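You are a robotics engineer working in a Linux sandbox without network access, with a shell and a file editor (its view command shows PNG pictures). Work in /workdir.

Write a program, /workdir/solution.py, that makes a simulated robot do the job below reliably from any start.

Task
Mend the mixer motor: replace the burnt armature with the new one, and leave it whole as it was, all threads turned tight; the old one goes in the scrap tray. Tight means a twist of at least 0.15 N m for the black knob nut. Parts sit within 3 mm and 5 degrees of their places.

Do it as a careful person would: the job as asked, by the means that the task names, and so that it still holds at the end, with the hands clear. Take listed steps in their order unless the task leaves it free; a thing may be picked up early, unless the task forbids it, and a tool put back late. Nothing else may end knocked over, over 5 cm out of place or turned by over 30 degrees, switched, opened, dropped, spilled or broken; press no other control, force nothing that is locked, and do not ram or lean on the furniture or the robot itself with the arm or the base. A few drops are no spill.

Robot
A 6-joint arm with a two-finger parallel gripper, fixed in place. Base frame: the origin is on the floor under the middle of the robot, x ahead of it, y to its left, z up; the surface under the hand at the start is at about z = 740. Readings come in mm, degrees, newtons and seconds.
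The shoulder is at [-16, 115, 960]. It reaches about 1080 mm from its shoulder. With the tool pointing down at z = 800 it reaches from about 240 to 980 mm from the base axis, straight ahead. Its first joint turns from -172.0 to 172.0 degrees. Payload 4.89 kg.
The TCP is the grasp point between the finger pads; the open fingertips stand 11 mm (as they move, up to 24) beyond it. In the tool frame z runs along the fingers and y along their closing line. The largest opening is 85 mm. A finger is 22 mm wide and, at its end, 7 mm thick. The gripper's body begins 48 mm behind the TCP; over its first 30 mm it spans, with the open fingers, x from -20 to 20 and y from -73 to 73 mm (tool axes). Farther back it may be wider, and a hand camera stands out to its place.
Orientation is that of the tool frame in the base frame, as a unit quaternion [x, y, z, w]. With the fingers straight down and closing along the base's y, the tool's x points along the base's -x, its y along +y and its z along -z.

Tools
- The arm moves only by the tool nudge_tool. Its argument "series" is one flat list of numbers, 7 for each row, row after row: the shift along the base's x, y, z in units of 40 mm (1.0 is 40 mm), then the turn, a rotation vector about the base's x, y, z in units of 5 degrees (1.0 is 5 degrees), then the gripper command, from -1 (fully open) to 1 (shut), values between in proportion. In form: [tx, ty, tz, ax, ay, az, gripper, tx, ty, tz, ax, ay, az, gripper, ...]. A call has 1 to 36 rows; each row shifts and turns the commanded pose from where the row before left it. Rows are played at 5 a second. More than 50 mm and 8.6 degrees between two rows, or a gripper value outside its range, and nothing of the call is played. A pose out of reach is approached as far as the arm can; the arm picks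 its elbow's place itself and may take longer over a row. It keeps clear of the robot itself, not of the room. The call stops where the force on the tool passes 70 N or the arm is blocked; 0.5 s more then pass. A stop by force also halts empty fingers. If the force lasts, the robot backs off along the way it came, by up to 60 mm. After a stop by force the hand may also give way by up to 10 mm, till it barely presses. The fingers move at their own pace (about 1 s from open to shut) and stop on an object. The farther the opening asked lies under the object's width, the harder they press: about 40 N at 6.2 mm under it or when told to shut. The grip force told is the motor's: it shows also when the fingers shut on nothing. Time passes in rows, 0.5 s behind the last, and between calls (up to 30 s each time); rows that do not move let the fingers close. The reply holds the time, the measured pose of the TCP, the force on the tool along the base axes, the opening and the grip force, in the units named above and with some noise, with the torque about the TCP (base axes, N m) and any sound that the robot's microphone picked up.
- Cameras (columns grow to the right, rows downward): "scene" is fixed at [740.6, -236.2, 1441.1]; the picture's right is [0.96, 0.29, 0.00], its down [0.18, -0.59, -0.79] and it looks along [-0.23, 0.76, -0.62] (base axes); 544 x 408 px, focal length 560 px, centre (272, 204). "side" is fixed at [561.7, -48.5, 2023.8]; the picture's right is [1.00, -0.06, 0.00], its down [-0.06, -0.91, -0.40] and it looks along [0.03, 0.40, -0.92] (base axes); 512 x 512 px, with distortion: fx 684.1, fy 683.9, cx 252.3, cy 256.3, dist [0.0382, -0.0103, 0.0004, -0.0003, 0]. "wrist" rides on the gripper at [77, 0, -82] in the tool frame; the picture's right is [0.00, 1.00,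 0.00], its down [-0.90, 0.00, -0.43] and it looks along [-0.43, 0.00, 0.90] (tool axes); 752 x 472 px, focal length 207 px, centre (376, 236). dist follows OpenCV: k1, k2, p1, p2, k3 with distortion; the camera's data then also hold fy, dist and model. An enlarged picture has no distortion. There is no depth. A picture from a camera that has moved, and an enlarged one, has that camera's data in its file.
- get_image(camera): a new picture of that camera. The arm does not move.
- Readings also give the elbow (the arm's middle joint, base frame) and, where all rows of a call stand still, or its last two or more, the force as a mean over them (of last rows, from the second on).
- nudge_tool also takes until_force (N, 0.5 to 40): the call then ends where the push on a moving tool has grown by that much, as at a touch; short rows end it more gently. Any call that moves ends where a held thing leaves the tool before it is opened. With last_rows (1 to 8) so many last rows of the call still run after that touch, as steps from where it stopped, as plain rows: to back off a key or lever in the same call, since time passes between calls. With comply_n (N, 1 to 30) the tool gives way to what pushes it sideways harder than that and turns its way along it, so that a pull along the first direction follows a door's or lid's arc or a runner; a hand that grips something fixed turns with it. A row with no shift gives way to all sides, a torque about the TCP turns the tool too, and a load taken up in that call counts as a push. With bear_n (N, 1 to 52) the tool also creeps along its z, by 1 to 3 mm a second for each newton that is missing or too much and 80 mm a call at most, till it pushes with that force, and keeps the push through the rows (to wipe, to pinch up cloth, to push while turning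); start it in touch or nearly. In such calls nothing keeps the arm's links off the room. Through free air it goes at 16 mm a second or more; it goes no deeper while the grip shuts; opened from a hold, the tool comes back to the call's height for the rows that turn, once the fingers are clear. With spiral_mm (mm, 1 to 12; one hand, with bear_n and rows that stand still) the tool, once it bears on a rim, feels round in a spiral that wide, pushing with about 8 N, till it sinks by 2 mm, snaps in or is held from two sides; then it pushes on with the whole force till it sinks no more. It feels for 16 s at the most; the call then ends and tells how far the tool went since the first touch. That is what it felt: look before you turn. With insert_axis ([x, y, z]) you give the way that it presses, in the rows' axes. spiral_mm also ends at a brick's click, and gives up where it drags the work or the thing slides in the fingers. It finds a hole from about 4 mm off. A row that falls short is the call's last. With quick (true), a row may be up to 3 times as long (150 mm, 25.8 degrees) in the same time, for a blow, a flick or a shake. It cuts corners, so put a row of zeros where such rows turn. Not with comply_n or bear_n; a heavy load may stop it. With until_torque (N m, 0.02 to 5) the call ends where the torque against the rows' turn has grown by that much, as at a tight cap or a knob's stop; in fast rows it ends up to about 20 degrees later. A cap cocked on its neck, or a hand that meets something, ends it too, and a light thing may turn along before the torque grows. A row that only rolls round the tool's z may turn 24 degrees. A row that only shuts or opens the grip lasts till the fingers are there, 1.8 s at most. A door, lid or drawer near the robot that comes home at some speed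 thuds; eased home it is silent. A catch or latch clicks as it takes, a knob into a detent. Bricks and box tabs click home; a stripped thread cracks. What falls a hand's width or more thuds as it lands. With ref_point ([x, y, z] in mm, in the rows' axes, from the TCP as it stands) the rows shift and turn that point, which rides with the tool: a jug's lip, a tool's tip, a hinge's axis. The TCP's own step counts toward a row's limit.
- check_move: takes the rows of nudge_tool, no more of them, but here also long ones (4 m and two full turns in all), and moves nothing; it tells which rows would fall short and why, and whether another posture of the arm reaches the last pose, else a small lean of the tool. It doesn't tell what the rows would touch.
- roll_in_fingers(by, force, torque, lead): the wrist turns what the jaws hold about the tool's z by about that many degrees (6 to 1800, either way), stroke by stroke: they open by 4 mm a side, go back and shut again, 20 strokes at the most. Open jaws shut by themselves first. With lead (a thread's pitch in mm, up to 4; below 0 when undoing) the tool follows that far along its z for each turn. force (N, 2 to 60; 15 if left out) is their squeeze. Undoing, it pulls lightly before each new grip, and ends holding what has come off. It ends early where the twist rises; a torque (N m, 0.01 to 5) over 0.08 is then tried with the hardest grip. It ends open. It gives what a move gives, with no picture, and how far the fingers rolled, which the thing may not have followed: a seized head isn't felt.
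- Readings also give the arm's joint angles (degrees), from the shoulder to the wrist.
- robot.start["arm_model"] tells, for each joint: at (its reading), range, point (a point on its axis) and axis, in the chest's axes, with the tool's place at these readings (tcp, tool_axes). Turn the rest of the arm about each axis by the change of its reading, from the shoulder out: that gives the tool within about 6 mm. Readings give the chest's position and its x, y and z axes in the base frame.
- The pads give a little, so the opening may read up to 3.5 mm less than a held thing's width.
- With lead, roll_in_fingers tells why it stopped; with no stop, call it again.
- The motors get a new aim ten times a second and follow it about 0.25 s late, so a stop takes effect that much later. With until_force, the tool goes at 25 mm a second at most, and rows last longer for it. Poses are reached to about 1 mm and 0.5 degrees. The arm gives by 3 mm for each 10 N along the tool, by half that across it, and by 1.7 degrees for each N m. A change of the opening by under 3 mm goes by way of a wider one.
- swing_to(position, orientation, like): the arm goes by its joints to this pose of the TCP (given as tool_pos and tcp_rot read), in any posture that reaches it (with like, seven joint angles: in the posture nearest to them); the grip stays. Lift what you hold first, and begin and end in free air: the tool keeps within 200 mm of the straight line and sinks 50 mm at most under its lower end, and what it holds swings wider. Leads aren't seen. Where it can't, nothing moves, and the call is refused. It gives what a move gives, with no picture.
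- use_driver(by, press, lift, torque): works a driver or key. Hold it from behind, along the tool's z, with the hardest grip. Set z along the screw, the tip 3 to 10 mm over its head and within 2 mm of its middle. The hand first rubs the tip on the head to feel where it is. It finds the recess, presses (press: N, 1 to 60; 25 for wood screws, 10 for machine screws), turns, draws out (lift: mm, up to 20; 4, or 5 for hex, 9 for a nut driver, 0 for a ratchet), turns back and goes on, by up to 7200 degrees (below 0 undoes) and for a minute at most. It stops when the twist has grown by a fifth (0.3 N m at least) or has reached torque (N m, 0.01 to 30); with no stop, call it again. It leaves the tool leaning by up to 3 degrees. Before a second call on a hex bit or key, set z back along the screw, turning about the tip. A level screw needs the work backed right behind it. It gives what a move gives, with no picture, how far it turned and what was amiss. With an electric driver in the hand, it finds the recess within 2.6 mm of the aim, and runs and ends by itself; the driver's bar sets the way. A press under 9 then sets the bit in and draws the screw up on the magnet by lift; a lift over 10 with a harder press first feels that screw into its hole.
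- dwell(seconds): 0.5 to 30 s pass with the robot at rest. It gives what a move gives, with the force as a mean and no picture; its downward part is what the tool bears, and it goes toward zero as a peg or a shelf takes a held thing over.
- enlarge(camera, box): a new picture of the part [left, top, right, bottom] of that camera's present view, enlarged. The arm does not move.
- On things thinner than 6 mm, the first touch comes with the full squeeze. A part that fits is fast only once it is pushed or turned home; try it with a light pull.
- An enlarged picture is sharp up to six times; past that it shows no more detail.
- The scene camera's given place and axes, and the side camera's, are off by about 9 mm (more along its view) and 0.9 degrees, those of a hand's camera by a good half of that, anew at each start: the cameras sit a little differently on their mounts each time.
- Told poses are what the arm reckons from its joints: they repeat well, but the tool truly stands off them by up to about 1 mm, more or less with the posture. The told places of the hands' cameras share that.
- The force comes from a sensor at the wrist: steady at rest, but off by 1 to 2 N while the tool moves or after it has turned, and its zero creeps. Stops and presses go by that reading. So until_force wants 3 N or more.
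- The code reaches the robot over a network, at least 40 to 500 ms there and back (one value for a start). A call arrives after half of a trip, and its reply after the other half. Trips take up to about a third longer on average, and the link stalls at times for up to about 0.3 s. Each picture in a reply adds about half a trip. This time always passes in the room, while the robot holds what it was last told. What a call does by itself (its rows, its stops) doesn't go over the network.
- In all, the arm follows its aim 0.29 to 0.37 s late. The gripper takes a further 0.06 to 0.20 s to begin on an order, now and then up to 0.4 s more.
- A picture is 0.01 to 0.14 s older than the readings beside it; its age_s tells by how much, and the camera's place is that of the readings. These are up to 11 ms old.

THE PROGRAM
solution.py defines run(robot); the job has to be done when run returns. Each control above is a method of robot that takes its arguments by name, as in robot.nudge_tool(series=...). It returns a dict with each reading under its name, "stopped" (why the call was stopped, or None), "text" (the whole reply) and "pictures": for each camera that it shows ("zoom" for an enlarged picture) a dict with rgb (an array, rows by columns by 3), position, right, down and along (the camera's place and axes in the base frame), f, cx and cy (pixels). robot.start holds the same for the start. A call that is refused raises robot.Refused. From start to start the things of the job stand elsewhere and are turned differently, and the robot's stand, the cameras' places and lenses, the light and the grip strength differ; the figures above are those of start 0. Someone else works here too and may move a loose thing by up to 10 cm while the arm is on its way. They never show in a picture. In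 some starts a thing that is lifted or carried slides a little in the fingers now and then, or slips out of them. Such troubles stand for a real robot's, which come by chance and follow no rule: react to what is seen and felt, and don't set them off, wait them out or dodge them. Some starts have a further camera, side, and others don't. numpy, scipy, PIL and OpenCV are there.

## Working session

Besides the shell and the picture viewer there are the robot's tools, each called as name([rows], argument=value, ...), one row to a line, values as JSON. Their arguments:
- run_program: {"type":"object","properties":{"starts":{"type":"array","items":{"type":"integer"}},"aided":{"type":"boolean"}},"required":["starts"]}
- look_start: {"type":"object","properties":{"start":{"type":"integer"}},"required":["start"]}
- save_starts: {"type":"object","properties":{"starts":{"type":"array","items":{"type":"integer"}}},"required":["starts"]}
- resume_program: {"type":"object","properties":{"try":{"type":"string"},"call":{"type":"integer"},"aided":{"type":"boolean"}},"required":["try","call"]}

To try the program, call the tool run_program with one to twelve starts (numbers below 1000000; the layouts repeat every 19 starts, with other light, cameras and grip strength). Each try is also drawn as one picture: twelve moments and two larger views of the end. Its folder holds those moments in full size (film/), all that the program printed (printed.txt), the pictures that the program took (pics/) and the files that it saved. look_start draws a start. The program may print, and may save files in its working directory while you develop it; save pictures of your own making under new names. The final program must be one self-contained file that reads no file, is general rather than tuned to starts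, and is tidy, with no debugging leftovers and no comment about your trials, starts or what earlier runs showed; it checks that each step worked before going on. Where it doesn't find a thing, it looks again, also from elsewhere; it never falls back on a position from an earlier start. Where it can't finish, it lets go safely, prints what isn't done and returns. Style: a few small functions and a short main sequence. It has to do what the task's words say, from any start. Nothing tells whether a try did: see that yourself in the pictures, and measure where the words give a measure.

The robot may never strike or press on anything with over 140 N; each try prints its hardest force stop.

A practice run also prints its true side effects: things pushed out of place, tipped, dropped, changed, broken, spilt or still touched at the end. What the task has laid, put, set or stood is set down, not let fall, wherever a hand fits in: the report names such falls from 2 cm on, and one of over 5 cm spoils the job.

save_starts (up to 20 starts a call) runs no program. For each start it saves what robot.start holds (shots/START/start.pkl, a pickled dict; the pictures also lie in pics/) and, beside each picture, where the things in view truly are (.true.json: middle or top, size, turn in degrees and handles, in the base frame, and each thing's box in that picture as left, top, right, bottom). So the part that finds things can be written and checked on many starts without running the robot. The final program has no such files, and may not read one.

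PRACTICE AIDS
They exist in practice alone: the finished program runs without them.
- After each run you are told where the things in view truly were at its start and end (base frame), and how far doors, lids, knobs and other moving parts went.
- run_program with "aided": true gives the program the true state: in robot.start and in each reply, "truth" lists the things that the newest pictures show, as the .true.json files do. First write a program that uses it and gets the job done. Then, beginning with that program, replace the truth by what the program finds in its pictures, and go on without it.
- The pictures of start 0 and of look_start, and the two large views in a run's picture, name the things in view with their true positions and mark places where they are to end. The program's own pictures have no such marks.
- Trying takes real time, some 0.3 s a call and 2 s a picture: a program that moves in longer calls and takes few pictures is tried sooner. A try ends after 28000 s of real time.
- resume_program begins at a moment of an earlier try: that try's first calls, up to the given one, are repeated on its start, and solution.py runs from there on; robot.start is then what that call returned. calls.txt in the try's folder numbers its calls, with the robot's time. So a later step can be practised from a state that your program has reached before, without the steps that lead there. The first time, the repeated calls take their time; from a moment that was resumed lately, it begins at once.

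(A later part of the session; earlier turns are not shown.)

run_program(starts=[0,1,8,13], aided=true)

```text
start 0: the program ran to its end; ended at 877 s after 389 calls; force stops 0; side effects: none; picture: runs/014_start0/film.png
truly, at the start (base frame, mm): new armature middle [781.0, 332.0, 803.0], turned -63.0 degrees; bearing bridge middle [574.0, 348.0, 837.0], turned -45.0 degrees; black knob nut middle [546.0, 376.0, 858.0], turned -45.0 degrees; black knob nut middle [602.0, 320.0, 858.0], turned -45.0 degrees; burnt armature middle [574.0, 348.0, 807.0], turned -45.0 degrees; mixer scrap top [617.0, 518.0, 744.0], turned 121.0 degrees; mixer motor frame middle [574.0, 348.0, 802.0], turned -45.0 degrees; lock nut middle [334.0, 567.0, 747.0], turned -45.0 degrees; canopy middle [419.0, 638.0, 774.0], turned -45.0 degrees; thumb nut middle [293.0, 608.0, 752.0], turned -45.0 degrees; scrap tray middle [617.0, 518.0, 755.0], turned 121.0 degrees
truly, at the end (base frame, mm): new armature middle [574.0, 347.0, 807.0], turned -91.0 degrees; bearing bridge middle [575.0, 347.0, 837.0], turned -45.0 degrees; black knob nut middle [546.0, 375.0, 858.0], turned 40.0 degrees; black knob nut middle [536.0, 214.0, 750.0], turned -131.0 degrees; burnt armature middle [613.0, 519.0, 763.0], turned -59.0 degrees; mixer scrap top [617.0, 518.0, 744.0], turned 121.0 degrees; mixer motor frame middle [574.0, 347.0, 802.0], turned -45.0 degrees; scrap tray middle [617.0, 518.0, 755.0], turned 121.0 degrees; armature stand middle [782.0, 332.0, 749.0], turned -63.0 degrees; canopy middle [419.0, 638.0, 774.0], turned -45.0 degrees; lock nut middle [334.0, 567.0, 747.0], turned -45.0 degrees
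tighten: the nut has not run down and come tight
tighten: stopped in row 13: the held thing left the tool; the commanded pose is now the measured one
tighten: the knob nut is no longer where it was
tighten: the nut has not run down and come tight
not done

start 1: the program ran to its end; ended at 413 s after 154 calls; force stops 0; side effects: mixer burnt was dropped, not set down; picture: runs/014_start1/film.png
truly, at the start (base frame, mm): new armature middle [646.0, 436.0, 803.0], turned -42.0 degrees; bearing bridge middle [468.0, 454.0, 837.0], turned -45.0 degrees; black knob nut middle [440.0, 482.0, 858.0], turned -45.0 degrees; black knob nut middle [496.0, 426.0, 858.0], turned -45.0 degrees; burnt armature middle [468.0, 454.0, 807.0], turned -45.0 degrees; mixer scrap top [491.0, 644.0, 744.0], turned 44.0 degrees
truly, at the end (base frame, mm): new armature middle [646.0, 436.0, 803.0], turned -42.0 degrees; bearing bridge middle [296.0, 356.0, 752.0], turned -37.0 degrees; black knob nut middle [379.0, 355.0, 750.0], turned -126.0 degrees; black knob nut middle [450.0, 306.0, 750.0], turned -132.0 degrees; burnt armature middle [321.0, 388.0, 759.0], turned -37.0 degrees; mixer scrap top [491.0, 644.0, 744.0], turned 44.0 degrees; mixer motor frame middle [468.0, 454.0, 802.0], turned -45.0 degrees; armature stand middle [646.0, 436.0, 749.0], turned -42.0 degrees; scrap tray middle [491.0, 644.0, 755.0], turned 44.0 degrees; canopy middle [312.0, 744.0, 774.0], turned -45.0 degrees; lock nut middle [227.0, 673.0, 747.0], turned -45.0 degrees; leaflet middle [687.0, 787.0, 873.0], turned -45.0 degrees
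park: stopped in row 12: the held thing left the tool; the commanded pose is now the measured one
park: the hand can't get at the bearing bridge
park: the hand can't get at the bearing bridge
park: the hand can't get at the bearing bridge
not done

start 8: the program ran to its end; ended at 1115 s after 442 calls; force stops 0; side effects: none; picture: runs/014_start8/film.png
truly, at the start (base frame, mm): new armature middle [784.0, 617.0, 803.0], turned -46.0 degrees; bearing bridge middle [503.0, 560.0, 837.0], turned -45.0 degrees; black knob nut middle [475.0, 588.0, 858.0], turned -45.0 degrees; black knob nut middle [532.0, 532.0, 858.0], turned -45.0 degrees; burnt armature middle [503.0, 560.0, 807.0], turned -45.0 degrees; mixer scrap top [446.0, 729.0, 744.0], turned 116.0 degrees; lock nut middle [263.0, 779.0, 747.0], turned -45.0 degrees; thumb nut middle [222.0, 820.0, 752.0], turned -45.0 degrees; mixer motor frame middle [503.0, 560.0, 802.0], turned -45.0 degrees; thumb nut middle [182.0, 860.0, 752.0], turned -45.0 degrees; canopy middle [348.0, 850.0, 774.0], turned -45.0 degrees; scrap tray middle [446.0, 729.0, 755.0], turned 116.0 degrees
truly, at the end (base frame, mm): new armature middle [504.0, 560.0, 807.0], turned -106.0 degrees; bearing bridge middle [505.0, 560.0, 837.0], turned 135.0 degrees; black knob nut middle [476.0, 588.0, 858.0], turned 48.0 degrees; black knob nut middle [491.0, 407.0, 750.0], turned -137.0 degrees; burnt armature middle [441.0, 732.0, 763.0], turned -64.0 degrees; mixer scrap top [446.0, 729.0, 744.0], turned 116.0 degrees; mixer motor frame middle [504.0, 560.0, 802.0], turned -45.0 degrees; scrap tray middle [446.0, 729.0, 755.0], turned 116.0 degrees; armature stand middle [784.0, 617.0, 749.0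], turned -46.0 degrees; canopy middle [348.0, 850.0, 774.0], turned -45.0 degrees; lock nut middle [263.0, 779.0, 747.0], turned -45.0 degrees; leaflet middle [785.0, 828.0, 873.0], turned -45.0 degrees
mount: the fingers did not get the bearing bridge
tighten: the nut has not run down and come tight
tighten: the nut has not run down and come tight
tighten: the nut has not run down and come tight
tighten: the nut has not run down and come tight
not done

start 13: the program ran to its end; ended at 978 s after 444 calls; force stops 0; side effects: none; picture: runs/014_start13/film.png
truly, at the start (base frame, mm): new armature middle [781.0, 490.0, 803.0], turned -24.0 degrees; bearing bridge middle [680.0, 454.0, 837.0], turned -45.0 degrees; black knob nut middle [652.0, 483.0, 858.0], turned -45.0 degrees; black knob nut middle [708.0, 426.0, 858.0], turned -45.0 degrees; burnt armature middle [680.0, 454.0, 807.0], turned -45.0 degrees; mixer scrap top [728.0, 629.0, 744.0], turned -40.0 degrees; mixer motor frame middle [680.0, 454.0, 802.0], turned -45.0 degrees
truly, at the end (base frame, mm): new armature middle [680.0, 454.0, 807.0], turned -69.0 degrees; bearing bridge middle [680.0, 454.0, 837.0], turned -46.0 degrees; black knob nut middle [652.0, 483.0, 858.0], turned 70.0 degrees; black knob nut middle [708.0, 426.0, 858.0], turned 131.0 degrees; burnt armature middle [718.0, 629.0, 763.0], turned -40.0 degrees; mixer scrap top [728.0, 629.0, 744.0], turned -40.0 degrees; mixer motor frame middle [680.0, 454.0, 802.0], turned -46.0 degrees; armature stand middle [782.0, 490.0, 749.0], turned -24.0 degrees; scrap tray middle [728.0, 629.0, 755.0], turned -40.0 degrees; canopy middle [524.0, 744.0, 774.0], turned -45.0 degrees; leaflet middle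 [951.0, 712.0, 873.0], turned -44.0 degrees; lock nut middle [440.0, 673.0, 747.0], turned -45.0 degrees
mount: the knob nut has not gone home
tighten: the nut has not run down and come tight
```

```bash
cd /workdir && ls && cat build.sh && wc -l src/*.py dev/*.py && cat src/geom.py src/things.py src/arm.py
```

```text
build.sh
dev
pics
runs
shots
solution.py
src
start0
truth_table.py
#!/bin/bash
cd /workdir; cat src/{geom,things,arm,vision,bench,job}.py "$@" > solution.py; python -m pyflakes solution.py 2>/dev/null; python -c "import solution"; wc -l solution.py
  110 src/arm.py
  155 src/bench.py
  122 src/geom.py
  302 src/job.py
   83 src/things.py
  183 src/vision.py
   55 dev/base.py
   38 dev/exp.py
   14 dev/fast.py
   31 dev/hooks.py
   40 dev/lib.py
   96 dev/measure.py
    9 dev/mont.py
    9 dev/see.py
   10 dev/show.py
   26 dev/spy.py
    8 dev/sub.py
   11 dev/t1.py
   15 dev/t2.py
   17 dev/t3.py
   43 dev/t4.py
   13 dev/t5.py
   16 dev/t6.py
 1406 total
import itertools

import cv2
import numpy as np
from scipy.spatial import cKDTree
from scipy.spatial.transform import Rotation

X, Y, Z = np.eye(3)
TABLE = 740.0
STUDS = (40, -40)
PITCH, THREAD, TIGHT = 0.8, 5.0, 0.25
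PADS, SPREAD, ROOMS = 15.7, 14, (5, 0.5)
ATTEMPTS = 4


# ---------------------------------------------------------------- poses (4 x 4, mm and degrees)

def shift(by):
    pose = np.eye(4)
    pose[:3, 3] = by
    return pose


def turn(by):
    pose = np.eye(4)
    pose[:3, :3] = cv2.Rodrigues(np.radians(by))[0]
    return pose


def moved(pose, points):
    return points @ pose[:3, :3].T + pose[:3, 3]


def rotvec(pose):
    return Rotation.from_matrix(pose[:3, :3]).as_rotvec(degrees=True)


def unit(vectors):
    return vectors / (np.linalg.norm(vectors, axis=-1, keepdims=True) + 1e-12)


def wrap(angle):
    return (angle + 180) % 360 - 180


def bearing(vector):
    return np.degrees(np.arctan2(vector[1], vector[0]))


def angle_between(a, b):
    return np.degrees(np.arccos(np.clip(unit(a) @ unit(b), -1, 1)))


inverse, norm = np.linalg.inv, np.linalg.norm


# ---------------------------------------------------------------- shapes

DIRECTIONS = 12
WARM, RED, DARK, GREY = range(DIRECTIONS, DIRECTIONS + 4)
SPRAY = unit(np.random.default_rng(0).normal(size=(4000, 3)))


def ring(x, y, z, radius):
    """Points of a level circle, each with its tangent."""
    a = np.linspace(0, 2 * np.pi, int(16 + 2 * radius), endpoint=False)
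    return np.c_[x + radius * np.cos(a), y + radius * np.sin(a), z + 0 * a, -np.sin(a), np.cos(a), 0 * a]


def line(a, b):
    """Points of a straight edge, each with its tangent."""
    points = np.linspace(a, b, int(5 + norm(b - a) / 3))[1:-1]
    return np.c_[points, np.tile(unit(b - a), (len(points), 1))]


class Solid:
    """A convex body: its bounding planes, its sharp edges and points strewn over its skin."""

    def __init__(self, middle, half, normals, offsets, edges, colour, cone=None):
        self.planes = np.c_[normals, -offsets - normals @ middle]
        rays = SPRAY[:int(20 + half @ np.roll(half, 1) / 4)] * half
        self.skin = middle + rays / (rays @ normals.T / offsets).max(1, keepdims=True)
        self.edges, self.colour, self.cone = np.vstack(edges), colour, cone

    def outline(self, eye):
        """The sharp edges and, for a round body, the two lines that bound it as seen from the eye."""
        if self.cone is None:
            return self.edges
        foot, top, r0, r1 = self.cone
        sight = eye - foot
        cosine = (r0 + (r1 - r0) * sight[2] / (top - foot)[2]) / (norm(sight[:2]) + 1e-9)
        if abs(cosine) >= 1:
            return self.edges
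        sides = [turn(Z * (bearing(sight) + s * np.degrees(np.arccos(cosine))))[:3, 0] for s in (1, -1)]
        return np.vstack([self.edges] + [line(foot + r0 * side, top + r1 * side) for side in sides])

    def hides(self, points, eye):
        here = points @ self.planes[:, :3].T + self.planes[:, 3] + 0.15
        there = self.planes @ np.r_[eye, 1] + 0.15
        cross = here / (here - there + 1e-12)
        enter = np.where(here > 0, np.where(there > 0, 2, cross), 0).max(1)
        leave = np.where((here <= 0) & (there > 0), cross, 1).min(1)
        return enter < leave

    def distance(self, points):
        return (points @ self.planes[:, :3].T + self.planes[:, 3]).max(1)


def block(xs, ys, zs, colour=GREY):
    corners = np.array(list(itertools.product(xs, ys, zs)), float)
    half = np.ptp(corners, axis=0) / 2
    edges = [line(a, b) for a, b in itertools.combinations(corners, 2) if (a != b).sum() == 1]
    return Solid(corners.mean(0), half, np.r_[np.eye(3), -np.eye(3)], np.r_[half, half], edges, colour)


def drum(zs, radii, colour=GREY, x=0.0):
    (z0, z1), (r0, r1) = zs, np.broadcast_to(radii, 2)
    foot, top, radius = np.array([x, 0, z0]), np.array([x, 0, z1]), (r0 + r1) / 2
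    sides = unit(ring(0, 0, (r0 - r1) / (z1 - z0), 1)[:, :3])
    offsets = np.r_[0.985 * radius * norm(sides[:, :2], axis=1), (z1 - z0) / 2, (z1 - z0) / 2]
    return Solid((foot + top) / 2, np.array([radius, radius, (z1 - z0) / 2]), np.vstack([sides, Z, -Z]), offsets,
                 [ring(x, 0, z0, r0), ring(x, 0, z1, r1)], colour, (foot, top, r0, r1))


class Thing:
    """Solids with further edges (marks). The fingers take it by a width at a height (hold).
    Tilts are those in which it may be found, rests those in which it can be set down."""

    def __init__(self, name, solids, marks=(), round=False, hold=None, width=None, tilts=(0,), rests=(0,),
                 pose=np.eye(4)):
        self.name, self.solids, self.marks, self.round = name, solids, list(marks), round
        self.hold, self.width, self.tilts, self.rests, self.pose = hold, width, tilts, rests, pose
        self.skin = np.vstack([solid.skin for solid in solids])
        self.colours = np.concatenate([[solid.colour] * len(solid.skin) for solid in solids])
        self.centre = Z * (self.skin[:, 2].min() + self.skin[:, 2].max()) / 2
        self.radius = norm(self.skin - self.centre, axis=1).max()

    @property
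    def middle(self):
        return moved(self.pose, self.centre)

    def outline(self, eye):
        edges = np.vstack([solid.outline(moved(inverse(self.pose), eye)) for solid in self.solids] + self.marks)
        return np.c_[moved(self.pose, edges[:, :3]), edges[:, 3:] @ self.pose[:3, :3].T]

    def distance(self, points):
        points = moved(inverse(self.pose), points)
        return np.min([solid.distance(points) for solid in self.solids], axis=0)


def in_sight(points, eye, things):
    seen = np.ones(len(points), bool)
    for thing in things:
        local = moved(inverse(thing.pose), np.vstack([points, eye]))
        for solid in thing.solids:
            seen[seen] = ~solid.hides(local[:-1][seen], local[-1])
    return seen


def pair(xs, ys, zs, colour=GREY):
    """A block and its twin, half a turn away."""
    return [block(np.multiply(xs, side), np.multiply(ys, side), zs, colour) for side in (1, -1)]


def walls(x, y, thickness, height, colour):
    return (pair((-x, x), (y - thickness, y), (0, height), colour)
            + pair((x - thickness, x), (-y, y), (0, height), colour))


def make_frame():
    return Thing("motor frame", [block((-48, 48), (-35, 35), (36, 66))] + pair((32.5, 48), (-12, 12), (10, 98))
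                 + [drum((98, 117), 2.4, x=x) for x in STUDS], [ring(0, 0, 66, 21.6)])


def make_bridge():
    return Thing("bearing bridge", pair((9, 49.8), (-11.9, 11.9), (14, 24)) + [drum((14, 27), 12)]
                 + pair((14.7, 30.7), (-7, 7), (0, 14), DARK),
                 [ring(0, 0, 27, 7), ring(0, 0, 27, 4.45)] + [ring(x, 0, 24, 3.6) for x in STUDS],
                 hold=18, width=24, tilts=(0, 35, 70, 90, 135, 180))


def make_nut():
    return Thing("knob nut", [drum((0, 8.5), 7, DARK), drum((8.5, 20), 12.3, DARK)],
                 [ring(0, 0, z, 2.95) for z in (0, 20)],
                 round=True, hold=13, width=24, tilts=range(0, 181, 30), rests=(0, 90))


def make_armature(name, copper):
    return Thing(name, [drum((0, 112.8), 4), drum((112.8, 114), (4, 2.8)), drum((25.6, 56), 20.45),
                        drum((17.5, 20.6), (15.1, 17.7), copper), drum((20.6, 60.3), 17.7, copper),
                        drum((60.3, 69), (17.7, 11.3), copper), drum((69, 85), 11.4, copper)], [ring(0, 0, 85, 8.8)],
                 round=True, hold=78, width=22.8, tilts=range(0, 109, 18), rests=(90,))


def make_tray():
    return Thing("scrap tray", walls(84, 46.5, 2, 29.5, RED) + [block((-84, 84), (-46.5, 46.5), (0, 3), RED)])


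def make_hand(pose, gap, whole=True):
    tip, pad = np.interp(gap, [0, 24, 50, 70, 85], [24, 23.7, 20.8, 16, 11]), gap / 2
    return Thing("hand", pair((-11, 11), (pad, pad + 7), (tip - 42, tip))
                 + pair((-8, 8), (pad + 7, pad + 14), (tip - 42, tip - 5))
                 + pair((-19, 19), (pad + 2, pad + 30), (tip - 75, tip - 42))
                 + [block((-20, 20), (-65, 65), (-80, -42))]
                 + whole * [drum((-200, -78), 45), block((55, 100), (-23, 23), (-115, -72))], pose=pose)


# ---------------------------------------------------------------- the arm

class Mishap(Exception):
    """A step did not work out; it may be tried again."""


def hand_pose(position, heading, lean=(0, 0, 0)):
    """Fingers down, the hand camera looking along the heading, then leaned by a level rotation vector."""
    return shift(position) @ turn(lean) @ turn(Z * heading) @ turn(Y * 180)


def heading_and_lean(pose):
    lean = unit(np.cross(-Z, pose[:3, 2])) * angle_between(-Z, pose[:3, 2])
    return bearing(-(turn(-lean) @ pose)[:3, 0]), lean


class Arm:
    def __init__(self, robot):
        self.robot, self.reading, self.model = robot, robot.start, robot.start["arm_model"]
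        self.chest = shift(self.reading["chest position"])
        self.chest[:3, :3] = np.transpose(self.reading["chest axes"])
        self.base = moved(self.chest, np.array(self.model["point"][0]))
        self.aim, self.opening = self.pose, self.gap

    @property
    def pose(self):
        pose = shift(self.reading["tool_pos"])
        pose[:3, :3] = Rotation.from_quat(self.reading["tcp_rot"]).as_matrix()
        return pose

    @property
    def gap(self):
        return self.reading["finger_gap"]

    @property
    def holding(self):
        return self.gap > 4 and self.reading["grasp_force"] > 5

    def wrist_turn(self, pose):
        """Roughly the last joint's angle at this pose."""
        return wrap(bearing(pose[:3, 3] - self.base) - 11 - heading_and_lean(pose)[0])

    def reaches(self, pose):
        """Whether the arm gets there with some room left in every joint."""
        model, goal = self.model, inverse(self.chest) @ pose
        home = shift(model["tcp"])
        home[:3, :3] = np.transpose(model["tool_axes"])
        joints, (low, high) = np.array(model["at"]), np.transpose(model["range"])
        joints[0], joints[-1] = bearing(pose[:3, 3] - self.base) - 11, self.wrist_turn(pose)
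        room = np.minimum(10, (high - low) / 2)
        for _ in range(20):
            chain, hinges = np.eye(4), []
            for point, axis, angle in zip(np.array(model["point"]), np.array(model["axis"]), joints - model["at"]):
                hinges.append((moved(chain, point), chain[:3, :3] @ axis))
                chain = chain @ shift(point) @ turn(axis * angle) @ shift(-point)
            tool = chain @ home
            error = np.r_[goal[:3, 3] - tool[:3, 3], 200 * np.radians(rotvec(goal @ inverse(tool)))]
            if norm(error) < 0.5:
                return True
            slopes = np.array([np.r_[np.cross(axis, tool[:3, 3] - point), 200 * axis] for point, axis in hinges])
            step = np.degrees(np.linalg.solve(slopes @ slopes.T + 50 * np.eye(len(joints)), slopes @ error))
            joints = np.clip(joints + step * min(1, 25 / abs(step).max()), low + room, high - room)
        return False

    def path(self, start, end, step=45.0):
        """Poses, one a row, along a straight line; the wrist turns the way that its range allows."""
        (h0, lean0), (h1, lean1) = heading_and_lean(start), heading_and_lean(end)
        rough = self.wrist_turn(start) - self.wrist_turn(end)
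        sweep = rough + wrap(h1 - h0 - rough)
        way = end[:3, 3] - start[:3, 3]
        rows = int(max(norm(way) / step, (abs(sweep) + norm(lean1 - lean0)) / 8.4)) + 1
        return [hand_pose(start[:3, 3] + t * way, h0 + t * sweep, lean0 + t * (lean1 - lean0))
                for t in np.arange(1, rows + 1) / rows]

    def play(self, poses, **options):
        """Go through the poses; True if a force or a torque ended the move early."""
        for first in range(0, len(poses), 36):
            series = []
            for pose in poses[first:first + 36]:
                series += [*(pose[:3, 3] - self.aim[:3, 3]) / 40, *rotvec(pose @ inverse(self.aim)) / 5,
                           np.clip(1 - self.opening / 42.5, -1, 1)]
                self.aim = pose
            self.reading = self.robot.nudge_tool(series=[round(float(v), 5) for v in series], **options)
            stopped, short = self.reading["stopped"], "out of reach" in self.reading["text"]
            if stopped or short or "bear_n" in options:
                self.aim = self.pose
            if short or stopped and "asked" not in stopped and "bear_n" not in options:
                raise Mishap(stopped or "a pose was out of reach")
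            if stopped:
                return True
        return False

    def go(self, *waypoints, step=45.0, **options):
        legs = zip((self.aim, *waypoints), waypoints)
        return self.play([pose for start, end in legs for pose in self.path(start, end, step)], **options)

    def settle(self, pose, within=0.5):
        """Go to a pose near by and take out what the joints leave over."""
        for _ in range(4):
            self.go(pose)
            off, twist = self.pose[:3, 3] - pose[:3, 3], rotvec(self.pose @ inverse(pose))
            if norm(off[:2]) < within and norm(twist) < 0.4:
                return
            self.aim = shift(pose[:3, 3] + 0.7 * off) @ turn(0.7 * twist) @ shift(-pose[:3, 3]) @ pose

    def grip(self, opening):
        self.opening = opening
        self.play([self.aim])
```

```bash
cd /workdir && cat src/vision.py src/bench.py
```

```text
# ---------------------------------------------------------------- seeing

def told_pose(picture):
    pose = shift(picture["position"])
    pose[:3, :3] = Rotation.from_matrix(np.c_[picture["right"], picture["down"], picture["along"]]).as_matrix()
    return pose


class View:
    """A picture from a camera that stands off its told pose by the mount; the hand hides a part of it."""

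    def __init__(self, picture, mount, hand):
        self.rgb, self.f = picture["rgb"].astype(np.float32), picture["f"]
        self.centre, self.size = np.array([picture["cx"], picture["cy"]]) - 0.5, np.array(self.rgb.shape[1::-1])
        self.told, self.mount, self.hand = told_pose(picture), mount, hand
        tone = cv2.GaussianBlur(16 * np.sqrt(self.rgb), (0, 0), 0.8)
        dx, dy = cv2.Sobel(tone, -1, 1, 0) / 8, cv2.Sobel(tone, -1, 0, 1) / 8
        self.grain = np.dstack([(dy * dy - dx * dx).sum(2), (-2 * dx * dy).sum(2)])

    @property
    def pose(self):
        return self.told @ self.mount

    def pixels(self, points):
        seen = moved(inverse(self.pose), points)
        return seen[..., :2] / np.maximum(seen[..., 2:], 1) * self.f + self.centre

    def scale(self, point):
        """Pixels for each mm at this point."""
        return self.f / max(moved(inverse(self.pose), point)[2], 30)

    def shows(self, points, things):
        inside = (abs(self.pixels(points) - self.size / 2) < self.size / 2 - 3).all(1)
        return inside & in_sight(points, self.pose[:3, 3], [self.hand, *things])

    def covered(self, things):
        mask = np.zeros(self.rgb.shape[:2], np.uint8)
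        for thing in things:
            for solid in thing.solids:
                corners = np.clip(self.pixels(moved(thing.pose, solid.edges[:, :3])), -9999, 9999)
                cv2.fillConvexPoly(mask, cv2.convexHull(corners.astype(np.int32)), 1)
        return mask > 0

    def evidence(self, slack, known=()):
        """Maps of how well each pixel, give or take the slack, suits each edge direction and each colour.
        What lies on known things counts less, what lies on the hand not at all."""
        power = norm(self.grain, axis=2) + 1e-6
        strength, spot = np.clip((np.sqrt(power) - 3) / 8, 0, 1), np.ones((int(slack / 2) * 2 + 1,) * 2, np.uint8)
        edges = [np.clip(self.grain @ np.float32([np.cos(a), np.sin(a)]) / power, 0, 1) ** 4 * strength
                 for a in np.arange(DIRECTIONS) * 2 * np.pi / DIRECTIONS]
        edges = np.dstack([cv2.GaussianBlur(cv2.dilate(edge, spot), (0, 0), slack / 3) for edge in edges])
        r, g, b = cv2.split(cv2.GaussianBlur(self.rgb, (0, 0), 1) + 1)
        ruddy, yellowness = (r > 1.5 * b) & (r > 1.15 * g), (g - b) / np.maximum(r - b, 1)
        dark = (r < 0.6 * np.percentile(g, 70)) & ~ruddy
        maps = np.dstack([edges - edges.mean(2, keepdims=True), ruddy & (yellowness > 0.3),
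                          ruddy & (yellowness < 0.3), dark])
        maps[self.covered(known)] *= 0.7
        maps[self.covered([self.hand])] = 0
        maps[[0, -1]] = maps[:, [0, -1]] = 0
        return maps

    def read(self, maps, points, channels):
        u, v = np.moveaxis(np.clip(self.pixels(points) + 0.5, 0, self.size - 1).astype(int), -1, 0)
        return maps[v, u, channels]

    def tangents(self, edges):
        return unit(self.pixels(edges[:, :3] + 0.1 * edges[:, 3:]) - self.pixels(edges[:, :3]))

    def match(self, edges, reach):
        """For each point of the edges: how far across it the picture has a like edge, and how strong that is."""
        (tu, tv), steps = self.tangents(edges).T[:, :, None], np.arange(-reach - 1, reach + 1.1, 0.5)
        u, v = self.pixels(edges[:, :3]).T[:, :, None]
        grain = cv2.remap(self.grain, np.float32(u + steps * tv), np.float32(v - steps * tu), cv2.INTER_CUBIC)
        along = grain[..., 0] * (tu * tu - tv * tv) + grain[..., 1] * 2 * tu * tv
        profile = np.sqrt(np.maximum(3 * along - 2 * norm(grain, axis=2), 0))
        before, here, after = profile[:, :-2], profile[:, 1:-1], profile[:, 2:]
        strength = ((here > before) & (here >= after)) * np.clip((here - 2) / 10, 0, 1)
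        best = np.arange(len(edges)), (strength * np.exp(-1.5 * (steps[1:-1] / reach) ** 2)).argmax(1)
        between = (after - before)[best] / np.maximum((2 * here - before - after)[best], 1e-6)
        return steps[1:-1][best[1]] + 0.25 * np.clip(between, -1, 1), strength[best]


def put(things, pose):
    """Move things as one, so that the first of them has this pose."""
    move = pose @ inverse(things[0].pose)
    for thing in things:
        thing.pose = move @ thing.pose


def grid(half, step, a=X, b=Y):
    ticks = np.arange(-int(half / step), int(half / step) + 1) * step
    points = (ticks[:, None, None] * a + ticks[:, None] * b).reshape(-1, 3)
    return points[norm(points, axis=1) <= half]


def search(things, view, poses, offsets, step, known=()):
    """Poses for the first of the things out of all poses at all offsets, the best looking first."""
    maps, found = view.evidence(max(2, step * view.scale(poses[0][:3, 3])), known), []
    for pose in poses:
        move = pose @ inverse(things[0].pose)
        eye = moved(inverse(move), view.pose[:3, 3])
        edges = np.vstack([thing.outline(eye) for thing in things])
        edges = edges[::len(edges) // 350 + 1]
        edges = edges[in_sight(edges[:, :3], eye, things)]
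        edges = np.c_[moved(move, edges[:, :3]), edges[:, 3:] @ move[:3, :3].T]
        directions = np.round(bearing(view.tangents(edges).T) * DIRECTIONS / 180).astype(int) % DIRECTIONS
        rating = view.read(maps, edges[:, :3] + offsets[:, None], directions).mean(1)
        skin = np.vstack([np.c_[moved(thing.pose, thing.skin), thing.colours] for thing in things])
        skin = skin[(skin[:, 3] != GREY) & in_sight(skin[:, :3], eye, things)]
        skin = skin[::len(skin) // 50 + 1]
        colours = view.read(maps, moved(move, skin[:, :3]) + offsets[:, None], skin[:, 3].astype(int))
        rating += 0.3 * colours.sum(1) / (len(skin) + 5)
        for _ in range(3):
            best = rating.argmax()
            found.append((rating[best], shift(offsets[best]) @ pose))
            rating[norm(offsets - offsets[best], axis=1) < 3 * step] = -1
    return [pose for _, pose in sorted(found, key=lambda entry: -entry[0])]


def seen_edges(things, view, others):
    edges = np.vstack([thing.outline(view.pose[:3, 3]) for thing in things])
    return edges[view.shows(edges[:, :3], [*things, *others])]


def fit(things, views, others, freedom, axes=np.eye(4), reach=10, mount_freedom=(0,) * 6):
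    """Move the things as one, and the camera on its mount, till their edges lie on those of the pictures.
    A freedom tells how far the three shifts and the three turns may roughly go."""
    stiffness, total = 1 / (np.r_[freedom, mount_freedom] + 1e-4) ** 2, np.zeros(12)
    for reach in np.geomspace(reach, 2, 10):
        pivot = shift(things[0].middle - axes[:3, 3]) @ axes
        matrix, vector = np.diag(stiffness), -stiffness * total
        for view in views:
            edges = seen_edges(things, view, others)
            if len(edges) < 10:
                continue
            points, across = edges[:, :3], view.tangents(edges)[:, ::-1] * [1, -1]
            offsets, strengths = view.match(edges, reach)
            pull = ((view.pixels(points + 0.1 * np.eye(3)[:, None]) - view.pixels(points)) * across).sum(2).T / 0.1
            slopes = np.hstack([sign * part @ frame[:3, :3] for sign, frame in ((1, pivot), (-1, view.pose))
                                for part in (pull, np.radians(np.cross(points - frame[:3, 3], pull)))])
            weighted = slopes.T * 0.2 * strengths / (1 + (3 * offsets / reach) ** 2)
            matrix, vector = matrix + weighted @ slopes, vector + weighted @ offsets
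        step = np.linalg.solve(matrix, vector)
        total += step
        put(things, pivot @ shift(step[:3]) @ turn(step[3:6]) @ inverse(pivot) @ things[0].pose)
        views[0].mount[:] = views[0].mount @ shift(step[6:9]) @ turn(step[9:])


def likeness(things, view, others):
    """The share of the things' edges that the picture bears out; what is hidden counts a little against it."""
    edges, eye = seen_edges(things, view, others), view.pose[:3, 3]
    if len(edges) < 10:
        return 0
    whole = in_sight(np.vstack([thing.outline(eye)[:, :3] for thing in things]), eye, things).sum()
    offsets, strengths = view.match(edges, np.clip(0.5 * view.scale(things[0].middle), 1, 3))
    return np.minimum(3 * strengths, 1).sum() / (0.7 * len(edges) + 0.3 * whole)


def recognise(things, view, others, guesses, freedom, axes=np.eye(4)):
    """Fit the things from each guess and leave them at the best; returns its likeness."""
    rated = []
    for guess in guesses:
        put(things, guess)
        fit(things, [view], others, freedom, axes, reach=max(4, 2 * view.scale(things[0].middle)))
        taken = any(other.hold and norm(other.middle - things[0].middle) < 12 for other in others)
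        rated.append((0 if taken and things[0].hold else likeness(things, view, others), things[0].pose))
    rating, pose = max(rated, key=lambda entry: entry[0])
    put(things, pose)
    return rating


def calibrate(things, views):
    """Find the things and the camera's true mount from views spread evenly round them."""
    guess = things[0].pose
    places = np.array([search(things, view, [guess], grid(22, 1.2), 1.2)[0][:3, 3] for view in views])
    put(things, shift(places.mean(0) - guess[:3, 3]) @ guess)
    errors = [(places.mean(0) - place) @ view.pose[:3, :3] for place, view in zip(places, views)]
    views[0].mount[:] = views[0].mount @ shift(np.mean(errors, axis=0))
    for reach in (24, 10):
        fit(things, views, [], (5, 5, 0, 0, 0, 5), reach=reach, mount_freedom=(6, 6, 6, 0.7, 0.7, 0.7))
    return min(likeness(things, view, []) for view in views)


# ---------------------------------------------------------------- finding things and getting about

ON_A_LEVEL, IN_THE_FINGERS, ANYHOW = (5, 5, 0, 0, 0, 5), (3, 0.5, 3, 0.5, 5, 0.5), (9, 9, 15, 9, 9, 9)
LIKE = 0.55


def best_places(thing, poses):
    """The thing's middle at the first few poses that lie well apart."""
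    places = []
    for place in (moved(pose, thing.centre) for pose in poses):
        if all(norm((place - other)[:2]) > 30 for other in places):
            places.append(place)
    return places[:4]


def resting(thing, place, tilts):
    """The poses, at these tilts, in which the thing touches the table with its middle over the place."""
    poses, step = [], min(20, 600 / thing.radius)
    for tilt in tilts:
        for yaw in np.arange(0, 360 if tilt % 180 else step if thing.round else 180, step):
            pose = turn(Z * yaw) @ turn(X * tilt) @ shift(-thing.centre)
            poses.append(shift(on_table(place) - Z * moved(pose, thing.skin)[:, 2].min()) @ pose)
    return poses


def on_table(point):
    return np.r_[point[:2], TABLE]


class Bench:
    """The arm, the things whose places are known, and the one in the hand with its pose there."""

    def __init__(self, robot):
        self.robot, self.arm, self.camera = robot, Arm(robot), robot.start["pictures"]["wrist"]
        self.told_mount, self.mount = inverse(self.arm.pose) @ told_pose(self.camera), np.eye(4)
        self.things, self.held, self.in_hand = [], None, None

    def others(self, *things):
        if self.held:
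            self.held.pose = self.arm.pose @ self.in_hand
        return [thing for thing in self.things if thing not in things]

    def look(self, point, half):
        """The hand camera's view of this far round the point."""
        camera = self.camera
        x, y, depth = moved(inverse(self.arm.pose @ self.told_mount @ self.mount), point)
        size, scale = camera["rgb"].shape[1::-1], camera["f"] / max(depth, 50)
        middle = np.clip([x * scale + camera["cx"], y * scale + camera["cy"]], 0, size)
        box = np.clip(middle + np.array([[-1], [1]]) * max(half * scale, 36), 0, size).astype(int)
        picture = self.robot.enlarge(camera="wrist", box=box.ravel().tolist())["pictures"]["zoom"]
        return View(picture, self.mount, make_hand(told_pose(picture) @ inverse(self.told_mount), self.arm.gap, False))

    def hop(self, goal):
        """Go to a pose, rising over whatever stands on the way."""
        arm = self.arm
        body = make_hand(np.eye(4), max(arm.gap, arm.opening)).skin
        if self.held:
            body = np.vstack([body, moved(self.in_hand, self.held.skin)])
        poses, heights = [arm.aim] + arm.path(arm.aim, goal, 20), []
        obstacles = [(thing.middle, moved(thing.pose, thing.skin)) for thing in self.others(self.held)]
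        for pose in poses:
            points = moved(pose, body)
            floor = np.full(len(points), TABLE + (25 if self.held else 135))
            for middle, skin in obstacles:
                over = norm((points - middle)[:, :2], axis=1) < norm((skin - middle)[:, :2], axis=1).max() + 30
                floor[over] = np.maximum(floor[over], skin[:, 2].max() + 12)
            heights.append(pose[2, 3] + max(0, (floor - points[:, 2]).max()))
        heights = np.minimum(np.maximum.accumulate(heights), np.maximum.accumulate(heights[::-1])[::-1])
        way = [shift(Z * (height - pose[2, 3])) @ pose for pose, height in zip(poses, heights)]
        arm.go(*way, goal, step=25 if self.held else 45)

    def hover(self, point, side=0):
        """Go high over the point, or as near to that as the arm reaches."""
        out = (point - self.arm.base) * [1, 1, 0]
        self.arm.opening = self.arm.opening if self.held else 85
        for distance in np.arange(max(norm(out), 400), 300, -30):
            pose = hand_pose(on_table(self.arm.base) + distance * unit(out) + 300 * Z, bearing(out) + side)
            if self.arm.reaches(pose):
                return self.hop(pose)

    def glimpse(self, things):
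        """The places where the scene camera seems to show the things."""
        picture = self.robot.get_image(camera="scene")["pictures"]["scene"]
        view = View(picture, np.eye(4), make_hand(self.arm.pose, self.arm.gap))
        along, eye = view.pose[:3, 2:].T
        middle, offsets = eye + along * (TABLE - eye[2]) / along[2], grid(700, 7)
        offsets = offsets[norm(middle + offsets - on_table(self.arm.base), axis=1) < 1100]
        offsets = offsets[view.shows(middle + offsets, [])]
        return best_places(things[0], search(things, view, resting(things[0], middle, things[0].tilts), offsets, 7))

    def find(self, things, near=None):
        """Look from above for things that belong together: round where they were, then elsewhere."""
        first, was, near = things[0], things[0].pose, things[0].middle if near is None else near
        for side, elsewhere in ((0, False), (100, False), (0, True), (-100, False), (-100, True)):
            for place in self.glimpse(things) if elsewhere else [near]:
                self.hover(place, side)
                if self.confirm(things, place) or any(self.confirm(things, at) for at in self.scan(things, place)):
                    self.things += [thing for thing in things if thing not in self.things]
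                    return
        put(things, was)
        raise Mishap(f"the {first.name} is not to be seen")

    def scan(self, things, place):
        """Where round this place the hand camera seems to show the things; a part may lie on top of something."""
        first, others, place, offsets = things[0], self.others(*things), on_table(place), grid(200, 4)
        if first.hold:
            raised = np.vstack([offsets + height * Z for height in (30, 65, 105)])
            borne = np.min([other.distance(place + raised) for other in others], axis=0) < 25
            offsets = np.vstack([offsets, raised[borne]])
        poses = resting(first, place, first.tilts)
        return best_places(first, search(things, self.look(place, 190), poses, offsets, 4, others))

    def confirm(self, things, middle):
        """Whether a close look bears out that the things are about here; a part must show from two sides."""
        first, others = things[0], self.others(*things)
        view = self.look(middle, first.radius + (25 if first.hold else 60))
        poses = [shift(middle - moved(pose, first.centre)) @ pose for pose in resting(first, middle, first.tilts)]
        offsets, sight = grid(12, 1.5), unit(middle - view.pose[:3, 3])
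        if not first.hold:
            return recognise(things, view, others, search(things, view, poses, offsets, 1.5)[:5], ON_A_LEVEL) > LIKE
        offsets = np.vstack([offsets + depth * sight for depth in (-30, 0, 30, 60)])
        if recognise(things, view, others, search(things, view, poses, offsets, 1.5)[:10], ANYHOW) < 0.9 * LIKE:
            return False
        self.hover(first.middle, 100 if self.arm.wrist_turn(self.arm.aim) > -50 else -50)
        views, sight = [view, self.look(first.middle, first.radius + 25)], unit(first.middle - view.pose[:3, 3])
        first.pose = search(things, views[1], [first.pose], np.arange(-50, 50)[:, None] * sight, 1.5)[0]
        fit(things, views, others, ANYHOW)
        return min(likeness(things, view, others) for view in views) > 0.9 * LIKE

    def check(self, thing, freedom=ON_A_LEVEL):
        """Whether the thing is about where it is thought to be; if so, its pose is brought up to date."""
        was, view = thing.pose, self.look(thing.middle, thing.radius + 15)
        guesses = [was] + search([thing], view, [was], grid(12, 1), 1)
        if recognise([thing], view, self.others(thing), guesses, freedom) > LIKE:
            return True
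        thing.pose = was
        return False

    def check_hand(self, target=None):
        """See how the held thing sits in the fingers by now, and just where its target under it stands."""
        thing = self.held
        if not self.arm.holding:
            raise Mishap(f"the {thing.name} has slipped out")
        view, others = self.look(moved(self.arm.pose, 35 * Z), 55), self.others(thing)
        tool = view.hand.pose
        thing.pose, pads = tool @ self.in_hand, tool @ shift(PADS * Z)
        poses = [pads @ turn(Y * angle) @ inverse(pads) @ thing.pose for angle in range(-60, 61, 4)]
        guesses = [thing.pose] + search([thing], view, poses, grid(22, 1, tool[:3, 0], tool[:3, 2]), 1)[:8]
        if recognise([thing], view, others, guesses, IN_THE_FINGERS, tool) < LIKE:
            raise Mishap(f"the {thing.name} is not to be seen in the fingers")
        self.in_hand = inverse(tool) @ thing.pose
        if target:
            fit([target], [view], self.others(target), (1, 1, 0, 0, 0, 1), reach=6)
```

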